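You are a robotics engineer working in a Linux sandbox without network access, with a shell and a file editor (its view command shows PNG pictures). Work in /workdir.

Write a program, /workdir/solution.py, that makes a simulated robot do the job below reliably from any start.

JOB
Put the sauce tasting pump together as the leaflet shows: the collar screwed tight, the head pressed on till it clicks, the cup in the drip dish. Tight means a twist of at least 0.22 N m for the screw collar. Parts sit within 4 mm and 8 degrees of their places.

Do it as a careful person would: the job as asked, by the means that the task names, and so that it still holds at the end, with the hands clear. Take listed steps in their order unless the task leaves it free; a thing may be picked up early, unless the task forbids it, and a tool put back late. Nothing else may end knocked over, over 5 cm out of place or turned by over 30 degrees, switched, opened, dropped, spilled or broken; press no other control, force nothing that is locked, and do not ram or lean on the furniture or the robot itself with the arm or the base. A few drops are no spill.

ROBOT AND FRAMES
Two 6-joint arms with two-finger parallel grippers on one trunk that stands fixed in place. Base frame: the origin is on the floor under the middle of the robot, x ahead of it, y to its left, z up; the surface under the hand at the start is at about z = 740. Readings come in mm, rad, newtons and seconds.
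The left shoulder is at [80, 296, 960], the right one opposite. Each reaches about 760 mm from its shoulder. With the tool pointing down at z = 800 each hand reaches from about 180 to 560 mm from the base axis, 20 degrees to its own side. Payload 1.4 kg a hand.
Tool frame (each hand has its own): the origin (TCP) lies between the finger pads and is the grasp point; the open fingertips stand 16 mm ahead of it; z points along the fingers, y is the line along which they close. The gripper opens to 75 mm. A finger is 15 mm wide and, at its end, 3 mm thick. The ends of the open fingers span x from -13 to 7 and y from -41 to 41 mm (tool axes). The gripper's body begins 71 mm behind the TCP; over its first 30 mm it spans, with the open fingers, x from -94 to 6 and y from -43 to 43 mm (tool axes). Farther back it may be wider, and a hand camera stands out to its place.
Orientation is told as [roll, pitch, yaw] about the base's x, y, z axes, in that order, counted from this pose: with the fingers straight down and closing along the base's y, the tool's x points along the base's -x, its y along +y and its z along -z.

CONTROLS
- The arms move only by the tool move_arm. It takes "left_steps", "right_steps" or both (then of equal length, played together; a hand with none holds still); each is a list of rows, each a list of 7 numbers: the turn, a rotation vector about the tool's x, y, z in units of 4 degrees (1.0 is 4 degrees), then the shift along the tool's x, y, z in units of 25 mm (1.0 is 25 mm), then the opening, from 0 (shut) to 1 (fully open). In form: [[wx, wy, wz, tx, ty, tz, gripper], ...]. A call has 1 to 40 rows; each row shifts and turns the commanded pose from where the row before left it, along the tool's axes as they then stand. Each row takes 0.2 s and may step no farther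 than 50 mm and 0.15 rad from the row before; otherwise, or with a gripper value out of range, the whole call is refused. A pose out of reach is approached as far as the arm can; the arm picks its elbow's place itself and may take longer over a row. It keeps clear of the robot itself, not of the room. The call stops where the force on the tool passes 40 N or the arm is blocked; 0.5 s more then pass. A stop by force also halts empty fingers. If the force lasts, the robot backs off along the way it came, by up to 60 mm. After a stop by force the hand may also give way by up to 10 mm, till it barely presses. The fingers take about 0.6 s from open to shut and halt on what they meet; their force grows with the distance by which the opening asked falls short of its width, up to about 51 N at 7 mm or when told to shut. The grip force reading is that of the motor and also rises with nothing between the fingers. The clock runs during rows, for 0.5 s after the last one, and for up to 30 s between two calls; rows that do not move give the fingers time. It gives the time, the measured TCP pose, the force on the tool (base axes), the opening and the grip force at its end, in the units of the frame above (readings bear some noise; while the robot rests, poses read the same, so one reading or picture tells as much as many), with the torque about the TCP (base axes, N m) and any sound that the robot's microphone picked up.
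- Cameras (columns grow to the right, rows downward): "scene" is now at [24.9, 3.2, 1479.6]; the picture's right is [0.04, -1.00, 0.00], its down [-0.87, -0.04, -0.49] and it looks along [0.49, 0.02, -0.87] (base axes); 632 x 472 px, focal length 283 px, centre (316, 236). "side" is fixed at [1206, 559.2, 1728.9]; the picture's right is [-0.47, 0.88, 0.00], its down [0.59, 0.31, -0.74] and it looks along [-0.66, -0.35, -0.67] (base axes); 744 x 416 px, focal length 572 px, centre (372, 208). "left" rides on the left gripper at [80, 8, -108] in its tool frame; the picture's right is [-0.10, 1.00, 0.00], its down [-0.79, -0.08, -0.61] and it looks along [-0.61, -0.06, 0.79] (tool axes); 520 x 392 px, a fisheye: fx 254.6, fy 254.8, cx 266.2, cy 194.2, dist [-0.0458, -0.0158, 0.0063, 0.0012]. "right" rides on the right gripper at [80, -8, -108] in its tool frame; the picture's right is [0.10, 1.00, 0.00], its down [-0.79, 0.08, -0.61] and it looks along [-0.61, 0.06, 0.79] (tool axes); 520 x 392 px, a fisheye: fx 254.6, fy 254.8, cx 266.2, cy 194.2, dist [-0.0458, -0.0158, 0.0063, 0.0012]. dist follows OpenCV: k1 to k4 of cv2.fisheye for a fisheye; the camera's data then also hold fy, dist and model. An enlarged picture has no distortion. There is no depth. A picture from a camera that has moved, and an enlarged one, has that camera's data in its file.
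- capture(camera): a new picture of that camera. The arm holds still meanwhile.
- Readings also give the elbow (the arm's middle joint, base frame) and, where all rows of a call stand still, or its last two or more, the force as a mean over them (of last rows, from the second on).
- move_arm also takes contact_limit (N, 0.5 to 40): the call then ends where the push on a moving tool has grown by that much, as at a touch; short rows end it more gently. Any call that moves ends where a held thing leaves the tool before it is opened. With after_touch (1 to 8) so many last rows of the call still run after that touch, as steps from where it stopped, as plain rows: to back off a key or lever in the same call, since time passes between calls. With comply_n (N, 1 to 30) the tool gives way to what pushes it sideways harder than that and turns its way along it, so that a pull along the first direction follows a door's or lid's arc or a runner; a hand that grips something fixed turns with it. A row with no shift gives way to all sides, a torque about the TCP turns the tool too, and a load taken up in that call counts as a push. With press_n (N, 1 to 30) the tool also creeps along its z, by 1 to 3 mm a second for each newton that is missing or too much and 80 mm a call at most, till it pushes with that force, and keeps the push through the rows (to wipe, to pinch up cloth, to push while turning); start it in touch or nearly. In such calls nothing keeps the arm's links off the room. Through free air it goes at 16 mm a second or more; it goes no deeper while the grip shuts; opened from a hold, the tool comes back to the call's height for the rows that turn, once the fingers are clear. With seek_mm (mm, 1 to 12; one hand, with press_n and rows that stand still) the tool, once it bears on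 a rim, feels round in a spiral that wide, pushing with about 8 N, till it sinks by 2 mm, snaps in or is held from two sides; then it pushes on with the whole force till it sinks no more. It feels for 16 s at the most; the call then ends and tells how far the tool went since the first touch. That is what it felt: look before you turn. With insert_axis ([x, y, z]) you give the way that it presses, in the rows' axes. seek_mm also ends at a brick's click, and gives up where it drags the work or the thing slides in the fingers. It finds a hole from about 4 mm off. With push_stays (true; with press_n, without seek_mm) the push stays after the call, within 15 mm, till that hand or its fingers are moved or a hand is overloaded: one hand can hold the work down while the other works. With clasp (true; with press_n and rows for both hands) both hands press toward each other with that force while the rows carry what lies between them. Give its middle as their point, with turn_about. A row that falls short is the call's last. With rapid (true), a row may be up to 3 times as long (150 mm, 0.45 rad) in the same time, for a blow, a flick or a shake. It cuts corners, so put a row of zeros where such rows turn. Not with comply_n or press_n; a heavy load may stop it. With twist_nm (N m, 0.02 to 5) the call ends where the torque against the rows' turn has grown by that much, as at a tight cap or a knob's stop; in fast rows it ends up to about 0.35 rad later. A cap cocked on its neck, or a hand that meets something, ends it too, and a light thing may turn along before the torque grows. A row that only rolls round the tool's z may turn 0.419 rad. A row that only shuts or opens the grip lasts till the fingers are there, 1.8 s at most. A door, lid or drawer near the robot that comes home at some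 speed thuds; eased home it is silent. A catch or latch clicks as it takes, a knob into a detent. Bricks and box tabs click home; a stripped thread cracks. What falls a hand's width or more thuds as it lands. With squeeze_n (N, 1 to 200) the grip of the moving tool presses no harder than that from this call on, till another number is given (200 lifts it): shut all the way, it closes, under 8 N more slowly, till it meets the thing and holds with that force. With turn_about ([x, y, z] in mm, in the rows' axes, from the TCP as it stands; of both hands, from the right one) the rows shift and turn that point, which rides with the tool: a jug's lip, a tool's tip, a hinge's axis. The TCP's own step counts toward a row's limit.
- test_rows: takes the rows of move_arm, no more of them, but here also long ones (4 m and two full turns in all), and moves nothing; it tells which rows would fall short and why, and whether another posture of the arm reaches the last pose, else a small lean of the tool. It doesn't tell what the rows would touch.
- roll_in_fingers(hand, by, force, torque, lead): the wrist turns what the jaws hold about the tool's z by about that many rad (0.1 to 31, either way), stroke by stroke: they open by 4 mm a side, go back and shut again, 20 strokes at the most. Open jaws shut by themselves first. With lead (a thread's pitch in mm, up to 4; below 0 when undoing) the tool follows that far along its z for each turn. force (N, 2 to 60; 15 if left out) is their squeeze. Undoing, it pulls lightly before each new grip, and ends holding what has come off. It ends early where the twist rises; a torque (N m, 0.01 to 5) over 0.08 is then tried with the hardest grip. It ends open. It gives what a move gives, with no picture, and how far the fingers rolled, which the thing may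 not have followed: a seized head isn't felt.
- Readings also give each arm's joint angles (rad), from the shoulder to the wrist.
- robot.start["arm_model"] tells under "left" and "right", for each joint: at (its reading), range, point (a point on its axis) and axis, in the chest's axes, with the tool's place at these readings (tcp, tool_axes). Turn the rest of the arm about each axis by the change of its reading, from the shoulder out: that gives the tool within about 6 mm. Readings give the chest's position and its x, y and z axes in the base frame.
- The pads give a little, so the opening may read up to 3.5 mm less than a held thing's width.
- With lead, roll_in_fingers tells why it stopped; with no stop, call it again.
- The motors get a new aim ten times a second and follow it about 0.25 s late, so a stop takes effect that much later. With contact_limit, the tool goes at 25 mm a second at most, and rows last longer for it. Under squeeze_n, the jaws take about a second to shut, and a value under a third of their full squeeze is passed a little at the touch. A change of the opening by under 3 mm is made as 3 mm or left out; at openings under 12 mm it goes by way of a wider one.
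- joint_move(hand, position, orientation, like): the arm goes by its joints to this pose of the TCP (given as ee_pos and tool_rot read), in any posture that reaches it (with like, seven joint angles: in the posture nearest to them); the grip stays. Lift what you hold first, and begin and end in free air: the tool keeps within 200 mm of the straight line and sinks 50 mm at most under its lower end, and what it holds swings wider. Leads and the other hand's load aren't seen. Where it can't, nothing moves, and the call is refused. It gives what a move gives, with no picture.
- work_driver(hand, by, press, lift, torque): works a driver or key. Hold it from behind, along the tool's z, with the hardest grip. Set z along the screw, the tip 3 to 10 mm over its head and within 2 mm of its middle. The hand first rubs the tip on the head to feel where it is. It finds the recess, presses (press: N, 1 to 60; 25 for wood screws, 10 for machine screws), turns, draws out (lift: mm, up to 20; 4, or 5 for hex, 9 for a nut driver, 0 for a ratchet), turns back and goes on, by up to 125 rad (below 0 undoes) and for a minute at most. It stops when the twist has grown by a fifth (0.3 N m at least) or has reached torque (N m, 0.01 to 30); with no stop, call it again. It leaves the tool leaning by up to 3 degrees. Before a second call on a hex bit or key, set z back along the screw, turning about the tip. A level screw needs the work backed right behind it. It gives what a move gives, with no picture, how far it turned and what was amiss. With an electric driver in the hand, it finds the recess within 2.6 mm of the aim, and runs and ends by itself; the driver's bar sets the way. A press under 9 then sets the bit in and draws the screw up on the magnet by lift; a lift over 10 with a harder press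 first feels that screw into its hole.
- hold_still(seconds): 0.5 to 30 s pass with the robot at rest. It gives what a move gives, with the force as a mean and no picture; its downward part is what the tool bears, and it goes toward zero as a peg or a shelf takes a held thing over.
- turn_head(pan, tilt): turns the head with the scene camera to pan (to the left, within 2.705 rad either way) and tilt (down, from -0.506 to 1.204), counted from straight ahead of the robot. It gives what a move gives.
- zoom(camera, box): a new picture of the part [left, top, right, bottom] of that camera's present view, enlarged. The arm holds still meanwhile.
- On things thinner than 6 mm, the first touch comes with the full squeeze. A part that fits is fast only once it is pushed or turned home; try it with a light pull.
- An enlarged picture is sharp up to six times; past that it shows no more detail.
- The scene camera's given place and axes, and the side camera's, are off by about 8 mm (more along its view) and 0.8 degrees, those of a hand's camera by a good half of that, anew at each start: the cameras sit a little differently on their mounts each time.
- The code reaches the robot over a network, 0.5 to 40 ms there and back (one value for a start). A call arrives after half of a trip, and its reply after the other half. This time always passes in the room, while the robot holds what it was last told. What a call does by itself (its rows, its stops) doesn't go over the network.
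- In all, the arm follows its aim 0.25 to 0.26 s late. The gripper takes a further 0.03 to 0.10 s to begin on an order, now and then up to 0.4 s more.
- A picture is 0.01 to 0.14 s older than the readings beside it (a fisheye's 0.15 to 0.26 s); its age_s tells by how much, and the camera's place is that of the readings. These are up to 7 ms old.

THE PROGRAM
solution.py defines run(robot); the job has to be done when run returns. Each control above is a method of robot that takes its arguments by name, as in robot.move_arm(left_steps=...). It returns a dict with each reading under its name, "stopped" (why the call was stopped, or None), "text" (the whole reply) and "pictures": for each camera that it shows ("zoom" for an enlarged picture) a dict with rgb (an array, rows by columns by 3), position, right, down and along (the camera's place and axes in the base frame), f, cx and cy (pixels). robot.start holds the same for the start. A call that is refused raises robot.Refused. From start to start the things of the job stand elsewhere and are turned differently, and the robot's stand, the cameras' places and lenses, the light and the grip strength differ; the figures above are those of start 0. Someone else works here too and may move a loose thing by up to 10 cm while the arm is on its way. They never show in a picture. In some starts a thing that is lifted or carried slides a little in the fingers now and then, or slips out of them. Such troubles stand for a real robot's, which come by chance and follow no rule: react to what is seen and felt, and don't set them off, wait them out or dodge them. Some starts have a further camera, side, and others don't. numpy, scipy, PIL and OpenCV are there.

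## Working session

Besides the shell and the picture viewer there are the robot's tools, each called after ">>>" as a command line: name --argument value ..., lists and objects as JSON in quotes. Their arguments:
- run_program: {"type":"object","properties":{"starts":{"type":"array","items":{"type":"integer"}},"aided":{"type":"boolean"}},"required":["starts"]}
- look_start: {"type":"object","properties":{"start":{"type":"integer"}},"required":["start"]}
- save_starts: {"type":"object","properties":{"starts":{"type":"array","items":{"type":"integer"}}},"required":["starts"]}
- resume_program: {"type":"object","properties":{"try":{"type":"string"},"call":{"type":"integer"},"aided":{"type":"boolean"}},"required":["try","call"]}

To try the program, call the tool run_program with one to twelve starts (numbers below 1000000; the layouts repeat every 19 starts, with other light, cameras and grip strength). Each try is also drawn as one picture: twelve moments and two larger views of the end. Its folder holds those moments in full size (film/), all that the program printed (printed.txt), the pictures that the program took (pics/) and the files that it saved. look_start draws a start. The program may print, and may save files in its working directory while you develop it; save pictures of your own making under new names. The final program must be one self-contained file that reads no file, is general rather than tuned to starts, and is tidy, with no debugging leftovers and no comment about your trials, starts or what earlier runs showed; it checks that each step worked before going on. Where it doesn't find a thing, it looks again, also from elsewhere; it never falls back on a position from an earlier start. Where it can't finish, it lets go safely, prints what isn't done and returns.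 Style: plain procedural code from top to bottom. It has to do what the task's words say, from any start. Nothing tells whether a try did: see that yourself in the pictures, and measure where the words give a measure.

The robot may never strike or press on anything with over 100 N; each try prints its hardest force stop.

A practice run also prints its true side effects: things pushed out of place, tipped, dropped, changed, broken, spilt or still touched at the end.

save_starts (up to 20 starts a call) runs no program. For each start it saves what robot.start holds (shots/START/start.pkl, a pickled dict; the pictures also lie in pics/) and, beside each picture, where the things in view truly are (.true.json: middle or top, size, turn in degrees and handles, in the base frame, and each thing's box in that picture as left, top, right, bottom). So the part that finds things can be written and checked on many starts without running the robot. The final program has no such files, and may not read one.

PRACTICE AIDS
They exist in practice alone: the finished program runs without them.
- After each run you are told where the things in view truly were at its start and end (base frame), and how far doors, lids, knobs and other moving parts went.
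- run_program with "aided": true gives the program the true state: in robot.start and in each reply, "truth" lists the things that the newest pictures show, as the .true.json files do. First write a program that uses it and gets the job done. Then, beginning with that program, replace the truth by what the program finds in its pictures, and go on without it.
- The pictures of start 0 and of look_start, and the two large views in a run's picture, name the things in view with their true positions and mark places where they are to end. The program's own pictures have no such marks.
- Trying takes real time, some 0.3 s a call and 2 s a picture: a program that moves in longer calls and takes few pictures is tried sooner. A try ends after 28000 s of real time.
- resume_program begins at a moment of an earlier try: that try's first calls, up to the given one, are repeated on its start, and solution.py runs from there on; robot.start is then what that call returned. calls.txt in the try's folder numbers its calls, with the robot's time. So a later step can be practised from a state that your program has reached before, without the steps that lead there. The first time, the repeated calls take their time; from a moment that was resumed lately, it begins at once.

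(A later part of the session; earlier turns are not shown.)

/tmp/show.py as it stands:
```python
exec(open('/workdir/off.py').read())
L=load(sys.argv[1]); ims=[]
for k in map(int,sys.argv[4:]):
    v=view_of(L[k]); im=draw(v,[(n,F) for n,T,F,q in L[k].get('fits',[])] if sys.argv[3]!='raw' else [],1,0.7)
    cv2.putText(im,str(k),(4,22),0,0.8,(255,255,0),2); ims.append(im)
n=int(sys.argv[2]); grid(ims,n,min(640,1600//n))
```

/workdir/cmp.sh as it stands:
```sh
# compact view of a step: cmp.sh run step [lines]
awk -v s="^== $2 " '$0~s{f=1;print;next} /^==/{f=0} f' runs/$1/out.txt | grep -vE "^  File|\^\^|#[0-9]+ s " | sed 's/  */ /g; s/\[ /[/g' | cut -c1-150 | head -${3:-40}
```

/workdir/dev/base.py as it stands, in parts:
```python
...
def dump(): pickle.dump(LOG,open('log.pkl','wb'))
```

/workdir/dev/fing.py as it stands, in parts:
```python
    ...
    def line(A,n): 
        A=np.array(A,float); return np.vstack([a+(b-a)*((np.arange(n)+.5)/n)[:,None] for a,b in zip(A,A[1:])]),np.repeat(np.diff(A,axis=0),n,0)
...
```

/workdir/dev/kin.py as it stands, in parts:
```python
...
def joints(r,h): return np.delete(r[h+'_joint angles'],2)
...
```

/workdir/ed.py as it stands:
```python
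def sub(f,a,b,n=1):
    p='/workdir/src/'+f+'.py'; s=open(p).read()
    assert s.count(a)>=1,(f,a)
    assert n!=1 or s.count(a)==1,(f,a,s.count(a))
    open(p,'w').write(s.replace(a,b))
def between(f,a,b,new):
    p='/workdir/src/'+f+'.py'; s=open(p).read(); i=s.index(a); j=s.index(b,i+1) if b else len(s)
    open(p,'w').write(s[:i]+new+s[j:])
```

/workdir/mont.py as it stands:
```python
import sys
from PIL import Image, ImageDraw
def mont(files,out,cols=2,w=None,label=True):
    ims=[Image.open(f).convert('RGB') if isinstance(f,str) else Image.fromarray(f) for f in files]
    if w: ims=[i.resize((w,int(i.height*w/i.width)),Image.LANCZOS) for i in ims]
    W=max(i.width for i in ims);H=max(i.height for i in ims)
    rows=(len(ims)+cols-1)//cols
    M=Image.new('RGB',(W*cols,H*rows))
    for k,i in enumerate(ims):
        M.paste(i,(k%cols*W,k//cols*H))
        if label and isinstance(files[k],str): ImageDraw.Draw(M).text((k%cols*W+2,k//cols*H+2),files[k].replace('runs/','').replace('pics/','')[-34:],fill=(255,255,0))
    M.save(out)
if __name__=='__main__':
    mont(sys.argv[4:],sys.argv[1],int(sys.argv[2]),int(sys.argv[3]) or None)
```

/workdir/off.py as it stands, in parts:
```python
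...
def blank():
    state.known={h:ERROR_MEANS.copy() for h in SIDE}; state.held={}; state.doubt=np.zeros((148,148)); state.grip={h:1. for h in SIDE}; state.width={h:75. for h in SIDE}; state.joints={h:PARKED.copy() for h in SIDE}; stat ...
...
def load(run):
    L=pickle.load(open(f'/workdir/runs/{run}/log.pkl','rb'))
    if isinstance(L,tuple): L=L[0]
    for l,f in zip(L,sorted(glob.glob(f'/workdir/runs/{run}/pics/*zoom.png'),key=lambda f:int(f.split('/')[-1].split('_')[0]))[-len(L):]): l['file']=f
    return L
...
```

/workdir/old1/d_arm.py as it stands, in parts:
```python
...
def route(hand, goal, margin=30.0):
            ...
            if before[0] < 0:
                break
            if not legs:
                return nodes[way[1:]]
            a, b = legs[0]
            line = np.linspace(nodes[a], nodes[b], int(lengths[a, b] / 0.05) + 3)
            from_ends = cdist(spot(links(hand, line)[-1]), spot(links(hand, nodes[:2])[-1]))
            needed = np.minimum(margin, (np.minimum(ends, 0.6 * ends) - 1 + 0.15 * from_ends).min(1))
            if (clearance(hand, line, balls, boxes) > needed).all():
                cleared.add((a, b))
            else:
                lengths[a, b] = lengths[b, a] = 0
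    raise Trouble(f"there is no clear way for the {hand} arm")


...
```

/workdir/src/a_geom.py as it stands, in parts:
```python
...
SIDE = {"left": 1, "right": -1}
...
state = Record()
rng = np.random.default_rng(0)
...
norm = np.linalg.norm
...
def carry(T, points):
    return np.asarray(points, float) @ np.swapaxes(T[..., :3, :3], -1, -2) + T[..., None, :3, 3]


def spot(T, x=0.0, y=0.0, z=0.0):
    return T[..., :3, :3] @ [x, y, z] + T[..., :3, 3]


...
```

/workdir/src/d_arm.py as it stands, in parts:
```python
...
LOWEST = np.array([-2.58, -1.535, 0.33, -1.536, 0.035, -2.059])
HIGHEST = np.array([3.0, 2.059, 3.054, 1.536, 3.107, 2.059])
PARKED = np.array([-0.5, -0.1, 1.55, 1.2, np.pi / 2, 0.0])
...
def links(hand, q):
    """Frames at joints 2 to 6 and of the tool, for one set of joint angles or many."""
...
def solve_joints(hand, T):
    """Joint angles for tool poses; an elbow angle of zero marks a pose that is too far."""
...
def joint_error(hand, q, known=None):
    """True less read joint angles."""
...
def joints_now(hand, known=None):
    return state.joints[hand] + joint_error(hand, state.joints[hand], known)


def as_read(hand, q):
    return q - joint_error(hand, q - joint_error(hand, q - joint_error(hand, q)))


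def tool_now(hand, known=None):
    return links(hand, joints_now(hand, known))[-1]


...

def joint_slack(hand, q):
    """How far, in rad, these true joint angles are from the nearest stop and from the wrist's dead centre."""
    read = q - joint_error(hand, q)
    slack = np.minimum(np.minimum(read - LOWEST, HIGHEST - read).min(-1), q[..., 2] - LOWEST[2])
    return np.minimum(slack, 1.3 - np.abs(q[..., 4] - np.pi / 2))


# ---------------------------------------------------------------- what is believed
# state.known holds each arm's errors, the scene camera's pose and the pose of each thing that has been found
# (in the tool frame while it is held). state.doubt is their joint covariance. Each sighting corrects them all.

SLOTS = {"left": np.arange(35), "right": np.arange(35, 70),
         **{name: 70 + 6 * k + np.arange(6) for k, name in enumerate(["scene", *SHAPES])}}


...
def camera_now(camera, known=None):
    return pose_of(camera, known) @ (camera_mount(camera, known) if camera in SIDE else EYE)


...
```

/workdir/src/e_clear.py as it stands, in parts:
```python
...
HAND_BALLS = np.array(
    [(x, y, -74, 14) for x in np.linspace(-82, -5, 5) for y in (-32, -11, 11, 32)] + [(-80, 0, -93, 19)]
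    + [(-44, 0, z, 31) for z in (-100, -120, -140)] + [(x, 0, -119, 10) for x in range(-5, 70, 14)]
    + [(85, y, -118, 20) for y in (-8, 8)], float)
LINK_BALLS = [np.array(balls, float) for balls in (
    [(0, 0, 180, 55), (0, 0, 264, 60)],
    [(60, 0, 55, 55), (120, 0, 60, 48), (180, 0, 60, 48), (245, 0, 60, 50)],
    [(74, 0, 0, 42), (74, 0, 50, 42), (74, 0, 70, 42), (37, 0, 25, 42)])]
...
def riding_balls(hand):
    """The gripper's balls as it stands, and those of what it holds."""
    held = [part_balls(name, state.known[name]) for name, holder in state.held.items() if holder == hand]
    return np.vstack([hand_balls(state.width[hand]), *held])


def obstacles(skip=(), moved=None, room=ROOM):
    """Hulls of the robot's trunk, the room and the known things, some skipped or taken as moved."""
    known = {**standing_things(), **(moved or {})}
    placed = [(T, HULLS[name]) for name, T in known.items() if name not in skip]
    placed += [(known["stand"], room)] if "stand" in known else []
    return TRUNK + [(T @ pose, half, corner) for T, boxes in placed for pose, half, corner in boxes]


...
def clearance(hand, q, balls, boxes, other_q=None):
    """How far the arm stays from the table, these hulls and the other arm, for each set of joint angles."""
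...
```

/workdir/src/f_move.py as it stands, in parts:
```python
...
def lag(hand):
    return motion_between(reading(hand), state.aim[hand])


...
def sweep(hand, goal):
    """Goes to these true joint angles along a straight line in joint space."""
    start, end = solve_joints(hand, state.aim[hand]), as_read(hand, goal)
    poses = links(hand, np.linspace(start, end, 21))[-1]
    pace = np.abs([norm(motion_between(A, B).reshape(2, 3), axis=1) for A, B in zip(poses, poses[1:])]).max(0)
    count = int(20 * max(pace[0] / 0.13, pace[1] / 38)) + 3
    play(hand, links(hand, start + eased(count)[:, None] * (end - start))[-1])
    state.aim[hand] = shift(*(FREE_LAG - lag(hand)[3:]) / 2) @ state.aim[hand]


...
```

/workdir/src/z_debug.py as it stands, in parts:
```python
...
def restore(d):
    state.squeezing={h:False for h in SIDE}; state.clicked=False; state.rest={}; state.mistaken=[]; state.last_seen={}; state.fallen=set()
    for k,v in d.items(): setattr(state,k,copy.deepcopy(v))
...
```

```bash
cd /workdir; cat off.py | head -40; python - <<'E'
exec(open('/workdir/off.py').read())
L=pickle.load(open('runs/050_start183/log.pkl','rb'))
for i in list(range(208,217))+list(range(244,254)):
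    l=L[i]; s=l['state']; r=s['reply']
    print(i,l['call'],l['camera'],'R',np.round(r['right_joint angles'],2),np.round(s['joints']['right'],2),r['right_ee_pos'],np.round(r['right_tool_rot'],2))
print(LOWEST,HIGHEST)
E
```

```text
import glob,sys,json
for f in sorted(glob.glob('/workdir/src/[a-x]_*.py'))+['/workdir/src/z_debug.py']: exec(compile(open(f).read(),f,'exec'))
sys.path.insert(0,'/workdir')
from mont import mont
def blank():
    state.known={h:ERROR_MEANS.copy() for h in SIDE}; state.held={}; state.doubt=np.zeros((148,148)); state.grip={h:1. for h in SIDE}; state.width={h:75. for h in SIDE}; state.joints={h:PARKED.copy() for h in SIDE}; state.aim={}; state.finder={}; state.fitted=[]; state.failed=[]; state.clicked=False; state.rest={}; state.mistaken=[]; state.last_seen={}; state.fallen=set(); state.tries=0; state.squeezing={h:False for h in SIDE}
def layout(k):
    blank(); t=json.load(open('/workdir/truth19.json'))[str(k)]
    for n,x in t.items():
        if n in NAMES: state.known[NAMES[n]]=truth_pose(x)
    if 'stand' not in state.known: state.known['stand']=shift(*{1:(391,-50),16:(541,0)}[k],740)
    if 'leaflet' not in state.known: state.known['leaflet']=state.known['stand']@shift(75,230)
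def load(run):
    L=pickle.load(open(f'/workdir/runs/{run}/log.pkl','rb'))
    if isinstance(L,tuple): L=L[0]
    for l,f in zip(L,sorted(glob.glob(f'/workdir/runs/{run}/pics/*zoom.png'),key=lambda f:int(f.split('/')[-1].split('_')[0]))[-len(L):]): l['file']=f
    return L
def view_of(l):
    if 'state' in l: restore(l['state'])
    else: state.reply=dict(l['reply'],stopped=None); take_reply(state.reply)
    v=make_view(dict(l['pic'],rgb=cv2.imread(l['file'])[...,::-1].copy()),camera_now(l['camera'])); v.camera=l['camera']; place_blockers(v)
    return v
def truths(L):
    return {NAMES[t['name']]:t for l in L for t in (l['truth'] or []) if t['name'] in NAMES}
def grid(ims,n,w=640,out='/workdir/m.png'):
    ims=[cv2.resize(i,(w,int(w*i.shape[0]/i.shape[1])),interpolation=cv2.INTER_AREA if w<i.shape[1] else cv2.INTER_CUBIC) for i in ims]; h=max(i.shape[0] for i in ims)
    ims=[np.pad(i,((0,h-i.shape[0]),(0,0),(0,0))) for i in ims]
    while len(ims)%n: ims.append(0*ims[0])
    cv2.imwrite(out,np.vstack([np.hstack(ims[i:i+n]) for i in range(0,len(ims),n)])[...,::-1])
def crop(v,items,p,r,S=3):
    im=draw(v,items,S,0.7); u=project(v,p)*S; h=int(r*v.f/norm(p-spot(v.T))*S)
    im=np.pad(im,((h,h),(h,h),(0,0))); u=np.clip(u.astype(int)+h,h,np.array(im.shape[1::-1])-h)
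    return im[u[1]-h:u[1]+h,u[0]-h:u[0]+h].copy()
def old_views(run):
    L=load(run); blank(); p=L[0]['pic']; assume('scene',axes(p['position'],p['right'],p['along']),spread(.6,.6,6,8))
    return L,[view_of(l) for l in L[:11]]
def topmap(c,r=170,S=1.5,extra=()):
    im=np.full((int(2*r*S),int(2*r*S),3),255,np.uint8)
    px=lambda p:np.stack([(c[1]+r-p[...,1])*S,(c[0]+r-p[...,0])*S],-1).astype(np.int32)
    for T,half,corner in obstacles():
208 1228 scene R [-0.5  -0.08  0.    1.56  1.2   1.59 -0.06] [-0.5  -0.08  1.56  1.2   1.59 -0.07] [326.6, -450.8, 1072.2] [-0.05 -0.47 -0.42]
209 1229 scene R [-0.5  -0.08  0.    1.56  1.2   1.59 -0.06] [-0.5  -0.08  1.56  1.2   1.59 -0.07] [326.6, -450.8, 1072.2] [-0.05 -0.47 -0.42]
210 1233 left R [-0.5  -0.08  0.    1.56  1.2   1.59 -0.07] [-0.5  -0.08  1.55  1.2   1.59 -0.07] [326.6, -450.9, 1072.4] [-0.05 -0.47 -0.42]
211 1236 right R [-0.66  0.76  0.    1.6   1.29  0.96  0.07] [-0.66  0.77  1.6   1.29  0.97  0.07] [339.3, -394.8, 857.2] [ 0.57  0.55 -0.73]
212 1244 scene R [-0.5  -0.08  0.    1.56  1.19  1.58 -0.06] [-0.5  -0.08  1.56  1.2   1.58 -0.06] [326.0, -450.6, 1070.0] [-0.04 -0.46 -0.44]
213 1245 scene R [-0.5  -0.08  0.    1.56  1.19  1.58 -0.06] [-0.5  -0.08  1.56  1.2   1.58 -0.06] [326.0, -450.6, 1070.0] [-0.04 -0.46 -0.44]
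214 1246 scene R [-0.5  -0.08  0.    1.56  1.19  1.58 -0.06] [-0.5  -0.08  1.56  1.2   1.58 -0.06] [326.0, -450.6, 1070.0] [-0.04 -0.46 -0.44]
215 1250 left R [-0.5  -0.08  0.    1.56  1.19  1.58 -0.06] [-0.5  -0.08  1.56  1.19  1.58 -0.06] [326.3, -450.5, 1070.4] [-0.04 -0.46 -0.43]
216 1253 right R [-0.82  0.73  0.    1.72  1.23  1.02  0.37] [-0.82  0.72  1.73  1.23  1.02  0.37] [309.1, -418.6, 850.0] [ 0.31  0.69 -1.24]
244 1388 left R [ 0.86  0.43  0.    2.56 -0.58  2.24  0.53] [ 0.86  0.43  2.56 -0.58  2.24  0.53] [348.5, -97.3, 777.6] [-0.11 -0.94  0.12]
245 1406 right R [ 0.85  0.48  0.    2.56 -0.62  2.24  0.53] [ 0.85  0.48  2.56 -0.62  2.24  0.53] [350.2, -97.2, 769.0] [-0.1  -0.94  0.11]
246 1408 left R [ 0.85  0.48  0.    2.56 -0.62  2.24  0.53] [ 0.85  0.48  2.56 -0.62  2.24  0.53] [350.2, -97.2, 769.0] [-0.1  -0.94  0.11]
247 1415 left R [ 0.87  0.28  0.    2.57 -0.51  2.29  0.51] [ 0.87  0.29  2.57 -0.51  2.29  0.51] [353.5, -97.0, 817.0] [-0.11 -1.01  0.11]
248 1423 left R [ 0.64 -1.09  0.    2.16 -1.11  2.36 -1.44] [-2.51 -0.91  2.18 -1.24  0.78  1.71] [128.1, -434.5, 1412.4] [ 2.97 -0.78  2.42]
249 1432 left R [ 1.09 -1.51  0.    1.85 -0.63  2.54 -1.35] [-2.05 -0.21  1.98 -1.49  0.6   1.79] [91.3, -592.2, 1357.0] [ 2.45 -0.79 -2.95]
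250 1440 left R [ 1.15 -1.48  0.    1.76 -0.62  2.54 -1.37] [-1.99 -0.15  1.9  -1.41  0.6   1.77] [97.6, -612.4, 1362.4] [ 2.4  -0.77 -2.87]
251 1448 left R [ 1.28 -1.38  0.    1.5  -0.6   2.53 -1.46] [-1.86 -0.01  1.67 -1.19  0.61  1.68] [121.4, -656.8, 1382.5] [ 2.33 -0.74 -2.74]
252 1456 left R [ 1.58 -1.53  0.    1.59 -0.72  2.58 -1.54] [-1.56  0.06  1.77 -1.17  0.57  1.6 ] [228.4, -662.4, 1319.6] [ 2.16 -0.7  -2.34]
253 1464 left R [ 1.58 -1.53  0.    1.6  -0.73  2.59 -1.54] [-1.56  0.06  1.77 -1.16  0.55  1.6 ] [227.2, -661.2, 1317.4] [ 2.14 -0.71 -2.32]
[-2.58 -1.53  0.33 -1.54  0.04 -2.06] [3.   2.06 3.05 1.54 3.11 2.06]
```

```bash
cd /workdir; python - <<'E'
exec(open('/workdir/off.py').read())
L=pickle.load(open('runs/050_start183/log.pkl','rb'))
for i in (210,211):
    l=L[i]; s=l['state']; r=s['reply']
    for h in SIDE: print(i,h,np.round(s['joints'][h],2),np.round(solve_joints(h,s['aim'][h]),2))
E
sh cmp.sh 050_start180 12 150 | grep -v "stand q"; sh cmp.sh 050_start178 12 60 | grep -v "stand q"
```

```text
210 left [ 1.2   1.12  0.37  1.04  1.73 -0.21] [ 1.21  1.19  0.    1.36  1.72 -0.22]
210 right [-0.5  -0.08  1.55  1.2   1.59 -0.07] [-0.5  -0.08  1.55  1.2   1.59 -0.07]
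211 left [ 1.2   1.13  0.36  1.05  1.73 -0.21] [ 1.21  1.19  0.    1.36  1.72 -0.22]
211 right [-0.66  0.77  1.6   1.29  0.97  0.07] [-0.66  0.77  1.59  1.3   0.96  0.07]
== 12 the dish in its frame at call 1245 t 1274
 plan left True 0.63 60 49.5
 #198 l cup q0.54 sh1.00 s0 d[0. -0. 0.][0.2 0.2 -0.1]
 #199 l dish q0.56 sh1.00 s1 d[-0.3 -0.1 -0.3][0.3 0.1 1.3]
 #200 l dish q0.52 sh1.00 s2 d[0.3 0.8 0.3][0.3 -0.6 0.8]
 #201 l dish q0.58 sh1.00 s2 d[-0.1 0.5 -0. ][-0.7 -0.6 0.9]
 take: missing -1.07 lag [1.7 1.67 -0.36]
 #202 l dish q0.66 sh1.00 s2 d[0.1 -0.4 -0.1][0.1 0.7 0.8]
 width 59.6 force 15.6
 grasp off [-0.07 0.21 0.2 -1.82 0.19 -0.82]
 #203 l dish q0.75 sh0.96 s0 d[0. 0.8 -0.5][1.1 -0.8 0.5]
 goal cost 0.92
 #204 l dish q0.72 sh0.98 s1 d[0.1 2.6 -0. ][-2.6 0. -0.7]
 goal cost 0.89
 #206 l dish q0.62 sh0.97 s0 d[0. -0.1 0.1][0.8 0.2 0. ]
 #206 r dish q0.54 sh0.64 s1 d[-0. 0. 0.6][-0.2 0.3 -0.5]
 off [-0.22 0.13 -0.52 -0.8 -1.5 0.01]
 #208 l dish q0.70 sh0.97 s1 d[0. 2.6 -0. ][-1.7 0.3 -0.7]
 #208 r dish q0.52 sh0.66 s4 d[0.2 -1.8 0.3][1.9 -0.1 0.6]
 off [-0.32 -1.08 -0.35 0.83 -1.48 0.72]
 #210 l dish q0.77 sh0.95 s1 d[-0.1 -0.6 0. ][0.3 0.2 -1.2]
 #210 r dish q0.50 sh0.64 s2 d[-0.3 -0.3 -0.1][0. 0.4 0.4]
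 off [0.04 0.53 -0.3 1.24 -2.38 2.8 ]
 #212 l dish q0.74 sh0.96 s0 d[0.1 0.2 -0. ][-0.2 -0. -0.2]
 #212 r dish q0.53 sh0.64 s4 d[0.3 -0.3 0. ][0. 0.3 0.8]
 off [-0.24 -0.1 -0.5 0.13 -0.21 -0.68]
 fit: lag [-8. 0.92 -8.83]
 #214 l dish q0.89 sh0.83 s0 d[-0.1 0.2 0. ][-0.1 -0. -0.2]
 #214 r dish q0.49 sh0.60 s6 d[0.1 -0.4 2.6][1. 1. 0.7]
 fit: off [-0.11 -0.82 2.91 7.46 1.24 1.64]
 TROUBLE the dish is stuck short of its seat
 #215 l dish q0.89 sh0.81 s0 d[-0. 0.2 -0. ][-0.7 -0.2 -0.1]
 goal cost 0.82
 #216 l dish q0.87 sh0.94 s1 d[0. -0. 0.3][-1.7 0. -0. ]
 goal cost 0.81
 #218 l dish q0.63 sh1.00 s1 d[-0.1 1.1 -0.1][2.1 -0.4 0.5]
 #218 r dish q0.47 sh0.65 s2 d[-0.1 -0.8 0.9][1.4 0.2 0.4]
 off [0.17 -0.28 -0.68 -2.7 0.85 -0.68]
 #220 l dish q0.81 sh0.95 s0 d[0.2 -0.4 0.1][-0.2 -0.1 -0.8]
 #220 r dish q0.46 sh0.66 s1 d[-0. -0.1 1.1][-0.4 0.5 0.3]
 off [-0.2 0.68 -1.42 -0.05 -1.46 -0.55]
 #222 l dish q0.78 sh0.93 s0 d[0. 0.1 -0.1][-0.5 0.1 -0.1]
 #222 r dish q0.41 sh0.67 s1 d[0. -0.1 0.5][1.2 0.2 0.3]
 off [0.19 -0.08 -0.47 -0.35 0.23 -0.09]
 fit: lag [-5.72 4.9 -8.05]
 #224 l dish q0.73 sh0.88 s0 d[-0. -0. -0.][-0.7 0. -0. ]
 #224 r dish q0.58 sh0.67 s1 d[-0.1 -0.2 -0. ][1.1 0. 0.2]
 fit: off [-0.79 -1.44 -0.01 4.53 -2.41 5.13]
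 TROUBLE the dish is stuck short of its seat
 #225 l dish q0.84 sh0.93 s0 d[0. 0.3 -0.2][-1.4 0.1 -0.1]
 goal cost 3.42
 goal cost 0.55
 #226 l dish q0.69 sh0.94 s3 d[-2.4 -1.8 -3.1][-0. -1.4 2.2]
 goal cost 0.06
 #227 l dish q0.52 sh1.00 s1 d[-0.6 0.3 -1.7][2.3 -3.7 -0.8]
 search round dish 1.23 3 [337.6 -223.67 754.2 ] [0.02 0.04 1. ]
 #232 l dish q0.82 sh1.00 s0 d[-0.1 0.3 -0.1][-0.7 0.7 0.9]
 #232 r dish q0.76 sh1.00 s3 d[0.3 -0.5 0.1][-1.9 -2.1 -4.4]
 plan right True 1.11 60 50.85
 #235 r dish q0.51 sh1.00 s2 d[1.2 0.2 -0.7][3.4 2. 0.4]
 #236 r dish q0.48 sh1.00 s1 d[0. -0.1 -0.2][0.7 1.3 -0.3]
 #237 r dish q0.56 sh1.00 s1 d[0.4 0.4 0. ][0.1 0.2 0.1]
 take: missing -0.15 lag [2.13 -0.72 1.37]
 #238 r dish q0.63 sh1.00 s1 d[0.3 -0.1 0.3][0.1 0.5 0.1]
 width 59.4 force 13.6
 grasp off [-0.35 0.01 -0.3 -0.11 0.27 -1.86]
 #239 r dish q0.73 sh0.99 s2 d[5.2 3.8 0. ][0.1 -1.6 -1.8]
 goal cost 0.66
 #240 r dish q0.56 sh0.94 s5 d[0.1 -1.8 1.4][5.5 -0.1 -0.1]
 goal cost 0.58
 #242 r dish q0.63 sh0.92 s1 d[0. -0.1 0.2][2.8 -0.5 -0.1]
 #242 l dish q0.46 sh0.39 s2 d[0.1 -0.1 -1.2][-2.3 -0.7 0.3]
 off [-0.01 -0.06 0.77 1.01 2.38 3.3 ]
 #244 r dish q0.76 sh0.93 s1 d[-0.1 1.4 0.3][1.6 -0.5 -0.7]
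 #244 l dish q0.46 sh0.38 s1 d[0. -0.4 -1.9][-0.6 -0.4 0.1]
 off [-0.08 -1.22 1.3 -0.86 1.63 1.07]
 #246 r dish q0.80 sh0.95 s1 d[-0.1 0.5 0.3][1.4 -0.2 -0.2]
 #246 l dish q0.53 sh0.38 s3 d[0. -0.1 -2.5][-1.6 -0.5 -0.1]
 off [0.17 -0.38 2.18 -0.54 1.35 -1.04]
 #248 r dish q0.74 sh0.95 s0 d[0.1 0. 0.2][1.5 -0. -0.1]
 #248 l dish q0.52 sh0.42 s1 d[-0.2 -0.6 -1.1][0.2 -0.1 0.1]
 off [0.08 0.29 0.72 -1.5 -0.03 0.36]
 #250 r dish q0.81 sh0.95 s0 d[-0.2 0.3 0.6][-0. 0.1 -0.1]
 #250 l dish q0.40 sh0.47 s5 d[0. -0.6 -0.4][3.8 0.1 0.2]
 off [0.48 0.19 -0.15 -2.67 1.74 2.7 ]
 fit: lag [-1.86 -2.7 -8.79]
 #252 r dish q0.73 sh0.59 s0 d[0.2 0.5 -0.1][-0.4 -0.3 -0.1]
 #252 l dish q0.50 sh0.50 s14 d[-0.3 -1. 1. ][8.4 0.4 0.4]
 fit: off [0.07 -0.69 0.67 9.72 0.73 4.89]
 TROUBLE the dish is stuck short of its seat
 #253 r dish q0.65 sh0.86 s1 d[0.2 0.8 -0.3][-0.3 -0.7 -0.3]
 goal cost 0.58
 #254 r dish q0.69 sh0.90 s0 d[0. 0. -0.3][-1.2 -0.3 -0. ]
 goal cost 0.57
 #256 r dish q0.90 sh0.90 s4 d[0. -0. 1.4][-6.9 1.4 0.1]
 #256 l dish q0.18 sh0.66 s11 d[0.1 -0.3 -5.8][-2.3 -1.9 1.2]
 #256 l dish q0.33 sh0.83 s2 d[0.1 -0.6 -3.8][-0.7 -1.1 1.3]
 #256 l dish q0.59 sh0.60 s5 d[0.1 -5.2 3.4][-18. 0.8 1.4]
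 #256 r dish q0.63 sh0.96 s3 d[0.1 0.3 -0.2][-0.5 3. 1. ]
 off [-0.07 4.77 -3.02 18.1 -3.52 -2.07]
 #258 r dish q0.70 sh0.95 s0 d[-0.2 -0.2 -0.1][0.8 -0.2 0.9]
 #258 l dish q0.54 sh0.57 s7 d[0.1 0.1 0.2][-1.6 0.5 -1. ]
 off [0.46 -0.32 -0.28 1.44 1.58 1.89]
 #260 r dish q0.75 sh0.96 s1 d[0.2 1.1 0.4][1.4 -0.1 -0.5]
 #260 l dish q0.54 sh0.57 s1 d[-0.1 0.1 -0.6][-0.7 0.1 -0.2]
 off [-0.07 -1.27 0.2 1. 1.74 2.31]
 #262 r dish q0.73 sh0.96 s1 d[0.1 -0.1 0.7][1. 0. -0.]
 #262 l dish q0.55 sh0.57 s2 d[-0.1 0.1 -0.7][-1.3 0.3 -0.3]
 off [0.05 -0.18 -0.63 1.41 0.33 0.99]
== 12 the dish in its frame at call 1264 t 1295
 plan right True 0.76 2 0.72
 #211 r dish q0.77 sh0.98 s4 d[-1.8 0.4 0.3][-0.7 1.5 0.6]
 #212 r dish q0.72 sh0.95 s0 d[-0.2 0.1 -0.2][-0.3 -1.2 0.5]
 #213 r dish q0.64 sh0.92 s2 d[0. 0.2 0.2][-0.7 1.3 0.3]
 take: missing -0.06 lag [0.75 -0.42 0.82]
 #214 r dish q0.57 sh0.90 s0 d[-0. 0.2 -0.1][-0.3 0.3 0.3]
 width 2.4 force 23.8
 grasp off [-0.09 -0.06 0.13 0.34 -0.14 -0.04]
 #215 r dish q0.66 sh0.80 s0 d[0.6 0.8 0.1][-0.2 -0.3 0.9]
 goal cost 0.56
 #216 r dish q0.60 sh0.77 s0 d[-0.4 -1. 0.2][0. -0.1 0.2]
 goal cost 0.56
 #218 r dish q0.61 sh0.77 s0 d[0.1 -0.4 -0.1][0.1 0.2 -0.2]
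 #218 l dish q0.42 sh0.68 s3 d[-0.5 -0.3 -0.4][-3. -1.8 -0.5]
 off [0.47 0.58 0.73 1.7 3.87 2.2 ]
 #220 r dish q0.59 sh0.77 s0 d[0.1 -0. 0. ][0.1 0.1 -0.2]
 #220 l dish q0.49 sh0.62 s1 d[-0.2 -0.3 -0.2][-0.3 -0. -0.3]
 off [0. -0.06 0.05 0.69 -0.01 1.46]
 fit: lag [-3.2 -5.53 -8.85]
 #222 r dish q0.59 sh0.77 s1 d[-0.1 -0.8 0.1][0. -0.3 1.1]
 #222 l dish q0.56 sh0.57 s1 d[0.4 -0.4 -0.3][-0.2 0.3 -0. ]
 fit: off [0.35 -1.41 0.02 1.98 0.42 7.17]
 TROUBLE the dish is stuck short of its seat
 #223 r dish q0.58 sh0.77 s0 d[-0.2 0.2 -0.1][-0. -0.1 -0.2]
 goal cost 0.69
 #224 r dish q0.57 sh0.77 s0 d[0.3 0.6 0.1][-0. 0.3 -0.7]
 goal cost 0.45
 #226 r dish q0.60 sh0.77 s0 d[-0.2 0.4 0.1][-0.1 -0.1 0.1]
 #226 l dish q0.48 sh0.72 s1 d[0.2 0.3 -0.1][0.3 0.6 -1.4]
 off [0.16 -0.83 -0.21 1.39 0.16 2.25]
 #228 r dish q0.60 sh0.77 s0 d[0.1 0.1 0. ][-0.1 -0.4 0.6]
 #228 l dish q0.56 sh0.71 s3 d[0.6 0.1 -0.2][-0.4 0.5 -1.3]
 off [-0.22 -0.34 -0.14 2.46 2.44 4.35]
 #230 r dish q0.59 sh0.79 s0 d[-0.2 -0.2 -0.1][-0. -0.6 0.9]
 #230 l dish q0.51 sh0.70 s1 d[0.4 0.1 -0. ][-0.2 0.3 -0.7]
 off [0.26 0.43 0.22 -1. 1.05 0.06]
 #232 r dish q0.59 sh0.79 s0 d[-0.3 0.1 0.1][-0. -0.4 0.7]
 #232 l dish q0.51 sh0.70 s2 d[0.5 0.1 -0.1][-0.2 0.4 -1.2]
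 off [0.04 -0.28 -0.27 0.03 -0.74 -0.01]
 #234 r dish q0.60 sh0.77 s0 d[-0.2 0. 0. ][-0.1 -0.4 0.8]
 #234 l dish q0.54 sh0.70 s2 d[0.4 0.1 -0. ][-0.1 0.6 -1.2]
 off [-0.05 0.02 -0.24 -0.44 -0.24 -0.25]
 fit: lag [-0.26 -1.4 -8.66]
```

```bash
cd /workdir; sh cmp.sh 050_start185 3 70; sed -n 240,262p runs/050_start185/calls.txt
```

```text
== 3 the barrel in the jar at call 202 t 231
 plan left True 0.95 27 34.25
 #58 l board q0.54 sh0.75 s4 d[0.5 0.3 -0.1][-3. 4.9 -0.2]
 #58 l head q0.86 sh0.81 s1 d[-0.5 -0. 0. ][-2.4 -0.2 2.5]
 #59 l barrel q0.74 sh1.00 s2 d[-0.8 1.1 1. ][-4. 1.6 2.6]
 #60 l barrel q0.75 sh1.00 s0 d[-0.7 0.2 0.2][0.2 0.9 0.1]
 #61 l barrel q0.76 sh1.00 s1 d[-0.5 0.2 0.2][0.3 1.1 -0.5]
 take: missing -0.77 lag [-0.35 -0.03 -0.36]
 #62 l barrel q0.71 sh1.00 s1 d[-0.5 0.1 0.1][0.1 -0.9 -0.9]
 width 26.0 force 27.1
 grasp off [0.32 0.03 -0.33 0.97 -0.83 -0.23]
 #63 l barrel q0.70 sh0.79 s0 d[-0. -0.1 -0.2][0.7 -0.4 -0.3]
 goal cost 0.25
 #64 l barrel q0.74 sh0.78 s0 d[-0.2 0.2 0. ][-0.2 -0.1 0. ]
 goal cost 0.24
 !! 249 move_arm stopped in row 2 (left hand): the force on the tool passed its limit at 40 N (the readings are from after the stop); the commanded po
 TROUBLE the right arm was stopped: stopped in row 2 (left hand): the force on the tool passed its limit at 40 N (the readings are from after the stop
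 #65 l barrel q0.73 sh0.78 s0 d[-0. 0.1 0. ][-0. 0. 0.1]
 goal cost 0.25
 #66 l barrel q0.76 sh0.79 s0 d[0. 0.1 0.1][-0.2 0. 0. ]
 goal cost 0.26
 TROUBLE the left hand met something
 #67 l barrel q0.74 sh0.78 s0 d[0.1 0. 0.2][-0. 0. 0.]
 goal cost 0.01
 #68 l barrel q0.73 sh0.78 s0 d[0. -0.3 -0.3][-0.2 -0.3 0. ]
 goal cost 0.01
 #69 l barrel q0.75 sh0.96 s2 d[-1.5 -0.8 2. ][5.3 3.8 0.4]
 search round barrel 0.94 3 [317.71 -220.94 758.65] [0.98 -0.11 0.14]
 #74 l barrel q0.81 sh1.00 s0 d[-0.8 -0.4 -0.1][-0.4 0.5 2. ]
 #74 r barrel q0.77 sh1.00 s1 d[0.1 -0.1 -0. ][1.1 0.1 -3.6]
 plan right True 0.6 27 1.18
 #77 r barrel q0.77 sh1.00 s1 d[0.1 1.1 -0.1][-0.8 4.2 0.9]
 #78 r barrel q0.76 sh1.00 s0 d[0.2 0.4 -0. ][0.5 0.6 -0.1]
 #79 r barrel q0.77 sh1.00 s1 d[-0. 0.7 0. ][0.1 -0.3 -0.8]
 take: missing 0.48 lag [0.69 0.47 1.24]
 #80 r barrel q0.78 sh1.00 s1 d[0.6 -1.4 -0.1][0.2 0.9 -0.5]
 width 25.2 force 26.6
 grasp off [1.05 -0.22 -0.07 -0.52 0.76 0.13]
 #81 r barrel q0.70 sh0.97 s0 d[0. 0.1 -0.6][-0.7 -0.2 -0.3]
 goal cost 0.3
 #82 r barrel q0.63 sh0.97 s0 d[-0. -0.2 0. ][0.2 0.1 0. ]
 goal cost 0.29
 #84 r stand q0.00 sh0.00 s0 d[0. 0. 0.][0. 0. 0.]
 #84 r stand q0.00 sh0.00 s0 d[0. 0. 0.][0. 0. 0.]
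 #84 r jar q0.99 sh0.14 s1 d[0.1 0. 0.3][-1.7 1.8 0.9]
 #84 l stand q0.77 sh0.21 s1 d[-0.1 0.1 -0.1][-1.8 -0.5 -0.4]
 #84 l jar q0.64 sh0.83 s1 d[-0. -0.3 0.3][0.4 -0.1 -0.4]
 #84 r barrel q0.65 sh0.96 s0 d[-0.1 -0.1 0. ][0.1 -0.1 -0. ]
 #84 l barrel q0.72 sh0.47 s1 d[0.1 0.2 -0. ][0.8 0.8 0.2]
 off [0.56 -0.8 0.44 0.5 1.72 4.53]
 #86 r stand q0.00 sh0.00 s0 d[0. 0. 0.][0. 0. 0.]
 #86 r stand q0.00 sh0.00 s0 d[0. 0. 0.][0. 0. 0.]
 #86 r jar q0.92 sh0.19 s0 d[0.1 -0. -0. ][0.6 -0.1 0.1]
 #86 l stand q0.76 sh0.22 s0 d[-0.1 -0.1 0. ][0.1 0. 0. ]
 #86 l jar q0.64 sh0.81 s1 d[-0.1 -0.3 0.2][0.2 -0. -0.1]
 #86 r barrel q0.66 sh0.96 s0 d[-0.1 -0. 0. ][-0.2 -0.7 -0.1]
 #86 l barrel q0.66 sh0.57 s1 d[0.1 0. -0.3][0.5 0.7 -0. ]
 off [0.09 -0.29 0.43 0.95 -0.06 0.74]
 #88 r stand q0.00 sh0.00 s0 d[0. 0. 0.][0. 0. 0.]
 #88 r stand q0.00 sh0.00 s0 d[0. 0. 0.][0. 0. 0.]
 #88 r jar q0.95 sh0.22 s0 d[0.1 0.1 0.1][-0.5 0.8 0.1]
 #88 l stand q0.77 sh0.23 s0 d[-0. -0.1 0. ][0.4 0.2 0.1]
 #88 l jar q0.63 sh0.81 s1 d[-0. -0.2 0.2][0.4 -0.1 -0.1]
 #88 r barrel q0.67 sh0.96 s0 d[-0. 0. 0.][-0.2 -0.6 -0.1]
 #88 l barrel q0.62 sh0.60 s0 d[0.2 0. -0.4][0.4 0.5 0.1]
 off [-0.01 0.01 0.33 -0.42 0.6 0.27]
 #90 r stand q0.00 sh0.00 s0 d[0. 0. 0.][0. 0. 0.]
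 #90 r stand q0.00 sh0.00 s0 d[0. 0. 0.][0. 0. 0.]
 #90 r jar q0.95 sh0.22 s0 d[0. 0.1 0. ][-0.1 0.4 0.1]
 #90 l stand q0.78 sh0.22 s0 d[-0. -0. 0.][0.1 0.1 -0. ]
240 261.9 s zoom
241 264.1 s move_arm
242 266.5 s move_arm
243 267.5 s hold_still
244 267.6 s zoom
245 269.8 s move_arm
246 274.8 s move_arm
247 275.8 s hold_still
248 275.9 s zoom
249 277.1 s move_arm
250 277.9 s move_arm
251 278.9 s hold_still
252 278.9 s zoom
253 279.9 s move_arm
254 280.6 s move_arm
255 282.3 s move_arm
256 283.6 s move_arm
257 284.7 s hold_still
258 284.7 s zoom
259 288.4 s move_arm
260 289.8 s move_arm
261 290.6 s move_arm
262 291.8 s move_arm
```

```bash
cd /workdir; python - <<'E'
exec(open('/workdir/off.py').read())
L=load('050_start185')
for i in range(62,69):
    l=L[i]; s=l['state']; r=s['reply']; restore(s)
    print(i,l['call'],np.round(s['joints']['left'],2),r['left_ee_pos'],r['left_contact_force'],r['left_wrist_torque'],np.round(lag('left'),2),np.round(clearance('left',joints_now('left'),riding_balls('left'),obstacles()),1), np.round(joint_slack('left',joints_now('left')),2))
E
ls runs/050_start185/film
```

```text
62 240 [-0.09  0.29  2.48 -0.28  1.33 -0.3 ] [413.0, 304.9, 792.6] [0.0, -0.2, 0.8] [0.01, 0.02, -0.01] [-0.    0.01 -0.   -0.35 -0.23 -0.46] 3.3 0.57
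63 244 [-0.09  0.08  2.39  0.02  1.33 -0.31] [412.9, 304.5, 853.0] [0.2, 0.6, -1.3] [0.01, -0.01, 0.01] [ 0.   -0.01 -0.    1.62  0.21  4.56] 23.2 0.67
64 248 [0.42 1.02 0.5  1.2  0.77 1.79] [511.3, -64.1, 1033.4] [-9.7, 1.7, -5.6] [-0.43, -0.99, 0.03] [  0.06   0.15  -0.   -14.52   5.83  -3.08] 53.6 0.15
65 252 [0.42 1.04 0.56 1.19 0.77 1.79] [510.7, -62.6, 999.2] [11.2, -3.5, 0.1] [-0.04, 0.01, -0.02] [-0.01 -0.03 -0.    1.4  -0.5  12.6 ] 18.7 0.21
66 258 [0.42 1.01 0.5  1.23 0.76 1.78] [506.4, -61.0, 1035.5] [-13.1, 2.7, -6.2] [-0.4, -0.89, 0.01] [ 0.06  0.13  0.   -9.81  3.12 -4.93] 53.2 0.15
67 264 [0.42 0.84 0.95 1.26 0.76 1.79] [450.5, -37.7, 987.1] [3.5, -0.6, 0.6] [0.05, 0.0, -0.02] [-0.01 -0.02  0.   11.5  -4.4   7.3 ] 9.4 0.27
68 272 [ 1.11  0.71  1.57  0.19  1.46 -0.14] [288.3, -183.3, 834.5] [2.0, -2.7, -1.0] [0.0, -0.01, 0.0] [-0.01 -0.02 -0.    4.22 -2.18  2.93] 48.5 1.19
00_0s.png
01_46s.png
02_92s.png
03_167s.png
04_257s.png
05_418s.png
06_605s.png
07_751s.png
08_926s.png
09_1200s.png
10_1478s.png
11_1763s.png
```

```bash
cd /workdir; cat > /tmp/selfc.py <<'E'
exec(open('/workdir/off.py').read())
rows=[]
for d in sorted(glob.glob('runs/0[34]*_start*')+glob.glob('runs/05*_start*')):
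    try: L=pickle.load(open(d+'/log.pkl','rb'))
    except Exception: continue
    if isinstance(L,tuple): continue
    for i,l in enumerate(L):
        s=l.get('state')
        if not s: continue
        state.reply=s['reply']; state.aim=s['aim']
        for h in SIDE:
            if h in s['aim']: rows.append((d[5:],i,h,s['joints'][h],lag(h),s['reply'][h+'_wrist_torque'],list(s['held'].items())))
pickle.dump(rows,open('/tmp/rows.pkl','wb')); print(len(rows))
E
python /tmp/selfc.py; python - <<'E'
exec(open('/workdir/off.py').read())
rows=pickle.load(open('/tmp/rows.pkl','rb'))
def selfgap(h,q):
    fr=links(h,q); a=carry(fr[1],LINK_BALLS[1][:,:3]); b=carry(fr[-1],HAND_BALLS[:,:3])
    D=cdist(a,b)-LINK_BALLS[1][:,3,None]-HAND_BALLS[:,3]; k=np.unravel_index(D.argmin(),D.shape); return D.min(),k
big=[r for r in rows if norm(r[4][:3])>0.06]
print(len(big))
for r in big[:60]: print(r[0],r[1],r[2][0],np.round(r[3],2),np.round(r[4][:3],2),np.round(r[4][3:]),r[5],r[6],np.round(selfgap(r[2],r[3])[0]),selfgap(r[2],r[3])[1][1])
E
```

```text
58622
6
033_start58 311 l [ 0.81  0.81  1.08  0.78  1.64 -0.01] [-0.07 -0.02 -0.01] [  5. -18.  10.] [0.14, -0.16, -0.04] [('ball', 'left')] 19.0 23
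033_start58 313 l [ 0.81  0.81  1.07  0.78  1.63 -0.02] [-0.07 -0.02  0.  ] [  8. -15.  10.] [0.15, -0.21, -0.04] [('ball', 'left')] 19.0 23
045_start134 105 l [ 1.07  0.82  1.07  0.91  1.78 -1.84] [0.07 0.03 0.01] [  0.   8. -10.] [-0.02, -0.03, 0.04] [] 19.0 23
046_start147 64 l [0.41 0.99 0.56 1.26 0.7  1.77] [0.02 0.07 0.  ] [-5.  2. -4.] [-0.16, -0.44, 0.03] [('barrel', 'left')] 12.0 23
050_start185 64 l [0.42 1.02 0.5  1.2  0.77 1.79] [ 0.06  0.15 -0.  ] [-15.   6.  -3.] [-0.43, -0.99, 0.03] [('barrel', 'left')] 13.0 23
050_start185 66 l [0.42 1.01 0.5  1.23 0.76 1.78] [0.06 0.13 0.  ] [-10.   3.  -5.] [-0.4, -0.89, 0.01] [('barrel', 'left')] 13.0 23
```

```bash
cd /workdir; python - <<'E'
exec(open('/workdir/off.py').read())
for run,idx in (('050_start185',(64,65,66)),('046_start147',(63,64,66,68))):
  L=load(run)
  for i in idx:
    l=L[i]; s=l['state']; r=s['reply']; restore(s)
    q=joints_now('left')
    print(i,np.round(r['left_joint angles'],2),np.round(solve_joints('left',s['aim']['left']),2), 'cam',np.round(spot(camera_now('left'))),'tool',np.round(tool_now('left')[:3].T,2).tolist(),[np.round(spot(f)) for f in links('left',q)[1:4]])
E
grep -n "!!" runs/046_start147/out.txt | head
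```

```text
64 [0.42 1.02 0.   0.49 1.2  0.76 1.79] [0.42 1.14 0.   1.74 0.76 1.79] cam [ 487.  -22. 1138.] tool [[-0.27, -0.62, 0.73], [-0.96, 0.23, -0.15], [-0.07, -0.75, -0.66], [506.53, -51.26, 1022.24]] [array([ 287.,  204., 1095.]), array([ 509.,  109., 1170.]), array([ 531.,  100., 1100.])]
65 [0.42 1.04 0.   0.56 1.19 0.77 1.79] [0.42 1.03 0.55 1.18 0.77 1.79] cam [ 494.  -25. 1107.] tool [[-0.22, -0.65, 0.73], [-0.97, 0.23, -0.08], [-0.12, -0.72, -0.68], [505.5, -49.59, 989.5]] [array([ 291.,  202., 1089.]), array([ 518.,  106., 1142.]), array([ 535.,   99., 1070.])]
66 [0.42 1.   0.   0.51 1.23 0.76 1.78] [0.42 1.14 0.   1.74 0.76 1.79] cam [ 485.  -20. 1141.] tool [[-0.26, -0.63, 0.74], [-0.96, 0.24, -0.14], [-0.09, -0.74, -0.66], [501.59, -48.29, 1024.84]] [array([ 286.,  205., 1097.]), array([ 508.,  111., 1174.]), array([ 528.,  103., 1103.])]
63 [-0.08  0.1   0.    2.34  0.1   1.35 -0.3 ] [-0.08  0.1   2.33  0.11  1.35 -0.31] cam [282. 347. 886.] tool [[-0.84, 0.22, -0.5], [0.27, 0.96, -0.04], [0.47, -0.17, -0.87], [394.28, 302.7, 842.68]] [array([ 115.,  304., 1222.]), array([ 318.,  319., 1074.]), array([ 353.,  322., 1009.])]
64 [0.41 0.98 0.   0.57 1.25 0.7  1.77] [0.41 1.03 0.48 1.36 0.7  1.78] cam [ 476.  -24. 1148.] tool [[-0.21, -0.6, 0.77], [-0.96, 0.26, -0.06], [-0.16, -0.75, -0.64], [487.1, -50.59, 1022.73]] [array([ 284.,  204., 1100.]), array([ 507.,  108., 1167.]), array([ 523.,  101., 1095.])]
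66 [0.41 0.95 0.   0.76 1.18 0.7  1.77] [0.4  0.98 0.68 1.22 0.7  1.77] cam [ 476.  -23. 1118.] tool [[-0.17, -0.62, 0.76], [-0.97, 0.26, 0.0], [-0.2, -0.74, -0.64], [479.84, -46.62, 991.91]] [array([ 279.,  207., 1109.]), array([ 509.,  108., 1138.]), array([ 520.,  104., 1065.])]
68 [0.4  0.93 0.   0.84 1.1  0.7  1.77] [0.4  0.95 0.78 1.14 0.7  1.77] cam [ 476.  -22. 1104.] tool [[-0.16, -0.63, 0.76], [-0.97, 0.25, 0.01], [-0.2, -0.74, -0.65], [479.11, -45.28, 977.68]] [array([ 276.,  208., 1113.]), array([ 508.,  110., 1125.]), array([ 519.,  105., 1051.])]
564:   !! 1449 move_arm None ['heard: snap']
```

```bash
cd /workdir; python /tmp/show.py 050_start185 3 raw 63 64 65 66 67 68
```

```text
(no output)
```

```bash
cd /workdir; python - <<'E'
from ed import *
between('d_arm','def joint_slack','# ---------------------------------------------------------------- what is believed','''def joint_slack(hand, q):
    """How far, about in rad, these true joint angles are from the nearest stop or dead centre.

    The dead centres are the stretched elbow, the wrist turned square and the wrist right over the shoulder.
    """
    read = q - joint_error(hand, q)
    stops = np.minimum(read - LOWEST, HIGHEST - read).min(-1)
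    bend = np.maximum(np.minimum(q, read)[..., 2] - np.arctan2(60, 245), 0)
    shoulder, fore, wrist = np.moveaxis(np.cumsum(q[..., 1:4], -1), -1, 0)
    outward = 20 + 264 * np.sin(shoulder) + 245 * np.sin(fore) - 60 * np.cos(fore) + 74 * np.sin(wrist)
    return np.min([stops, bend ** 2 / 2 - 0.015, 1.3 - np.abs(q[..., 4] - np.pi / 2), (outward - 50) / 400], axis=0)


''')
sub('f_move','''    start, end = solve_joints(hand, state.aim[hand]), as_read(hand, goal)
''','''    start, end = solve_joints(hand, state.aim[hand]), as_read(hand, goal)
    if start[2] == 0:
        start = state.joints[hand]
''')
sub('f_move','''            if (clearance(hand, line, balls, boxes) > needed).all():''','''            if (clearance(hand, line, balls, boxes) > needed).all() and (joint_slack(hand, line[3:-3]) > -0.05).all():''')
E
sed -n '/^def joint_slack/,/^SLOTS/p' src/d_arm.py; python - <<'E'
exec(open('/workdir/off.py').read())
blank()
q=rng.uniform(LOWEST,HIGHEST,(5,6))
shoulder, fore, wrist = np.moveaxis(np.cumsum(q[..., 1:4], -1), -1, 0)
print(20 + 264 * np.sin(shoulder) + 245 * np.sin(fore) - 60 * np.cos(fore) + 74 * np.sin(wrist), norm((spot(links('left',q)[4])-[60,300,0])[:,:2],axis=1))
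print(joint_slack('left',PARKED), joint_slack('left',np.zeros((0,6))).shape)
rows=pickle.load(open('/tmp/rows.pkl','rb'))
Q=np.array([r[3] for r in rows]); shoulder, fore, wrist = np.moveaxis(np.cumsum(Q[..., 1:4], -1), -1, 0)
o=20 + 264 * np.sin(shoulder) + 245 * np.sin(fore) - 60 * np.cos(fore) + 74 * np.sin(wrist)
print(np.percentile(o,[0,0.01,0.1,1,5]), np.percentile(Q[:,2],[0,0.01,0.1,.3,1,2,5]))
E
```

```text
def joint_slack(hand, q):
    """How far, about in rad, these true joint angles are from the nearest stop or dead centre.

    The dead centres are the stretched elbow, the wrist turned square and the wrist right over the shoulder.
    """
    read = q - joint_error(hand, q)
    stops = np.minimum(read - LOWEST, HIGHEST - read).min(-1)
    bend = np.maximum(np.minimum(q, read)[..., 2] - np.arctan2(60, 245), 0)
    shoulder, fore, wrist = np.moveaxis(np.cumsum(q[..., 1:4], -1), -1, 0)
    outward = 20 + 264 * np.sin(shoulder) + 245 * np.sin(fore) - 60 * np.cos(fore) + 74 * np.sin(wrist)
    return np.min([stops, bend ** 2 / 2 - 0.015, 1.3 - np.abs(q[..., 4] - np.pi / 2), (outward - 50) / 400], axis=0)


# ---------------------------------------------------------------- what is believed
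# state.known holds each arm's errors, the scene camera's pose and the pose of each thing that has been found
# (in the tool frame while it is held). state.doubt is their joint covariance. Each sighting corrects them all.

SLOTS = {"left": np.arange(35), "right": np.arange(35, 70),
[-285.17  305.38  -92.38    2.65   28.35] [285.17 305.38  92.38   2.65  28.35]
0.3442848131314069 (0,)
[ 28.58  93.51 165.48 226.62 263.58] [0.32 0.35 0.51 0.57 0.72 0.81 0.97]
```

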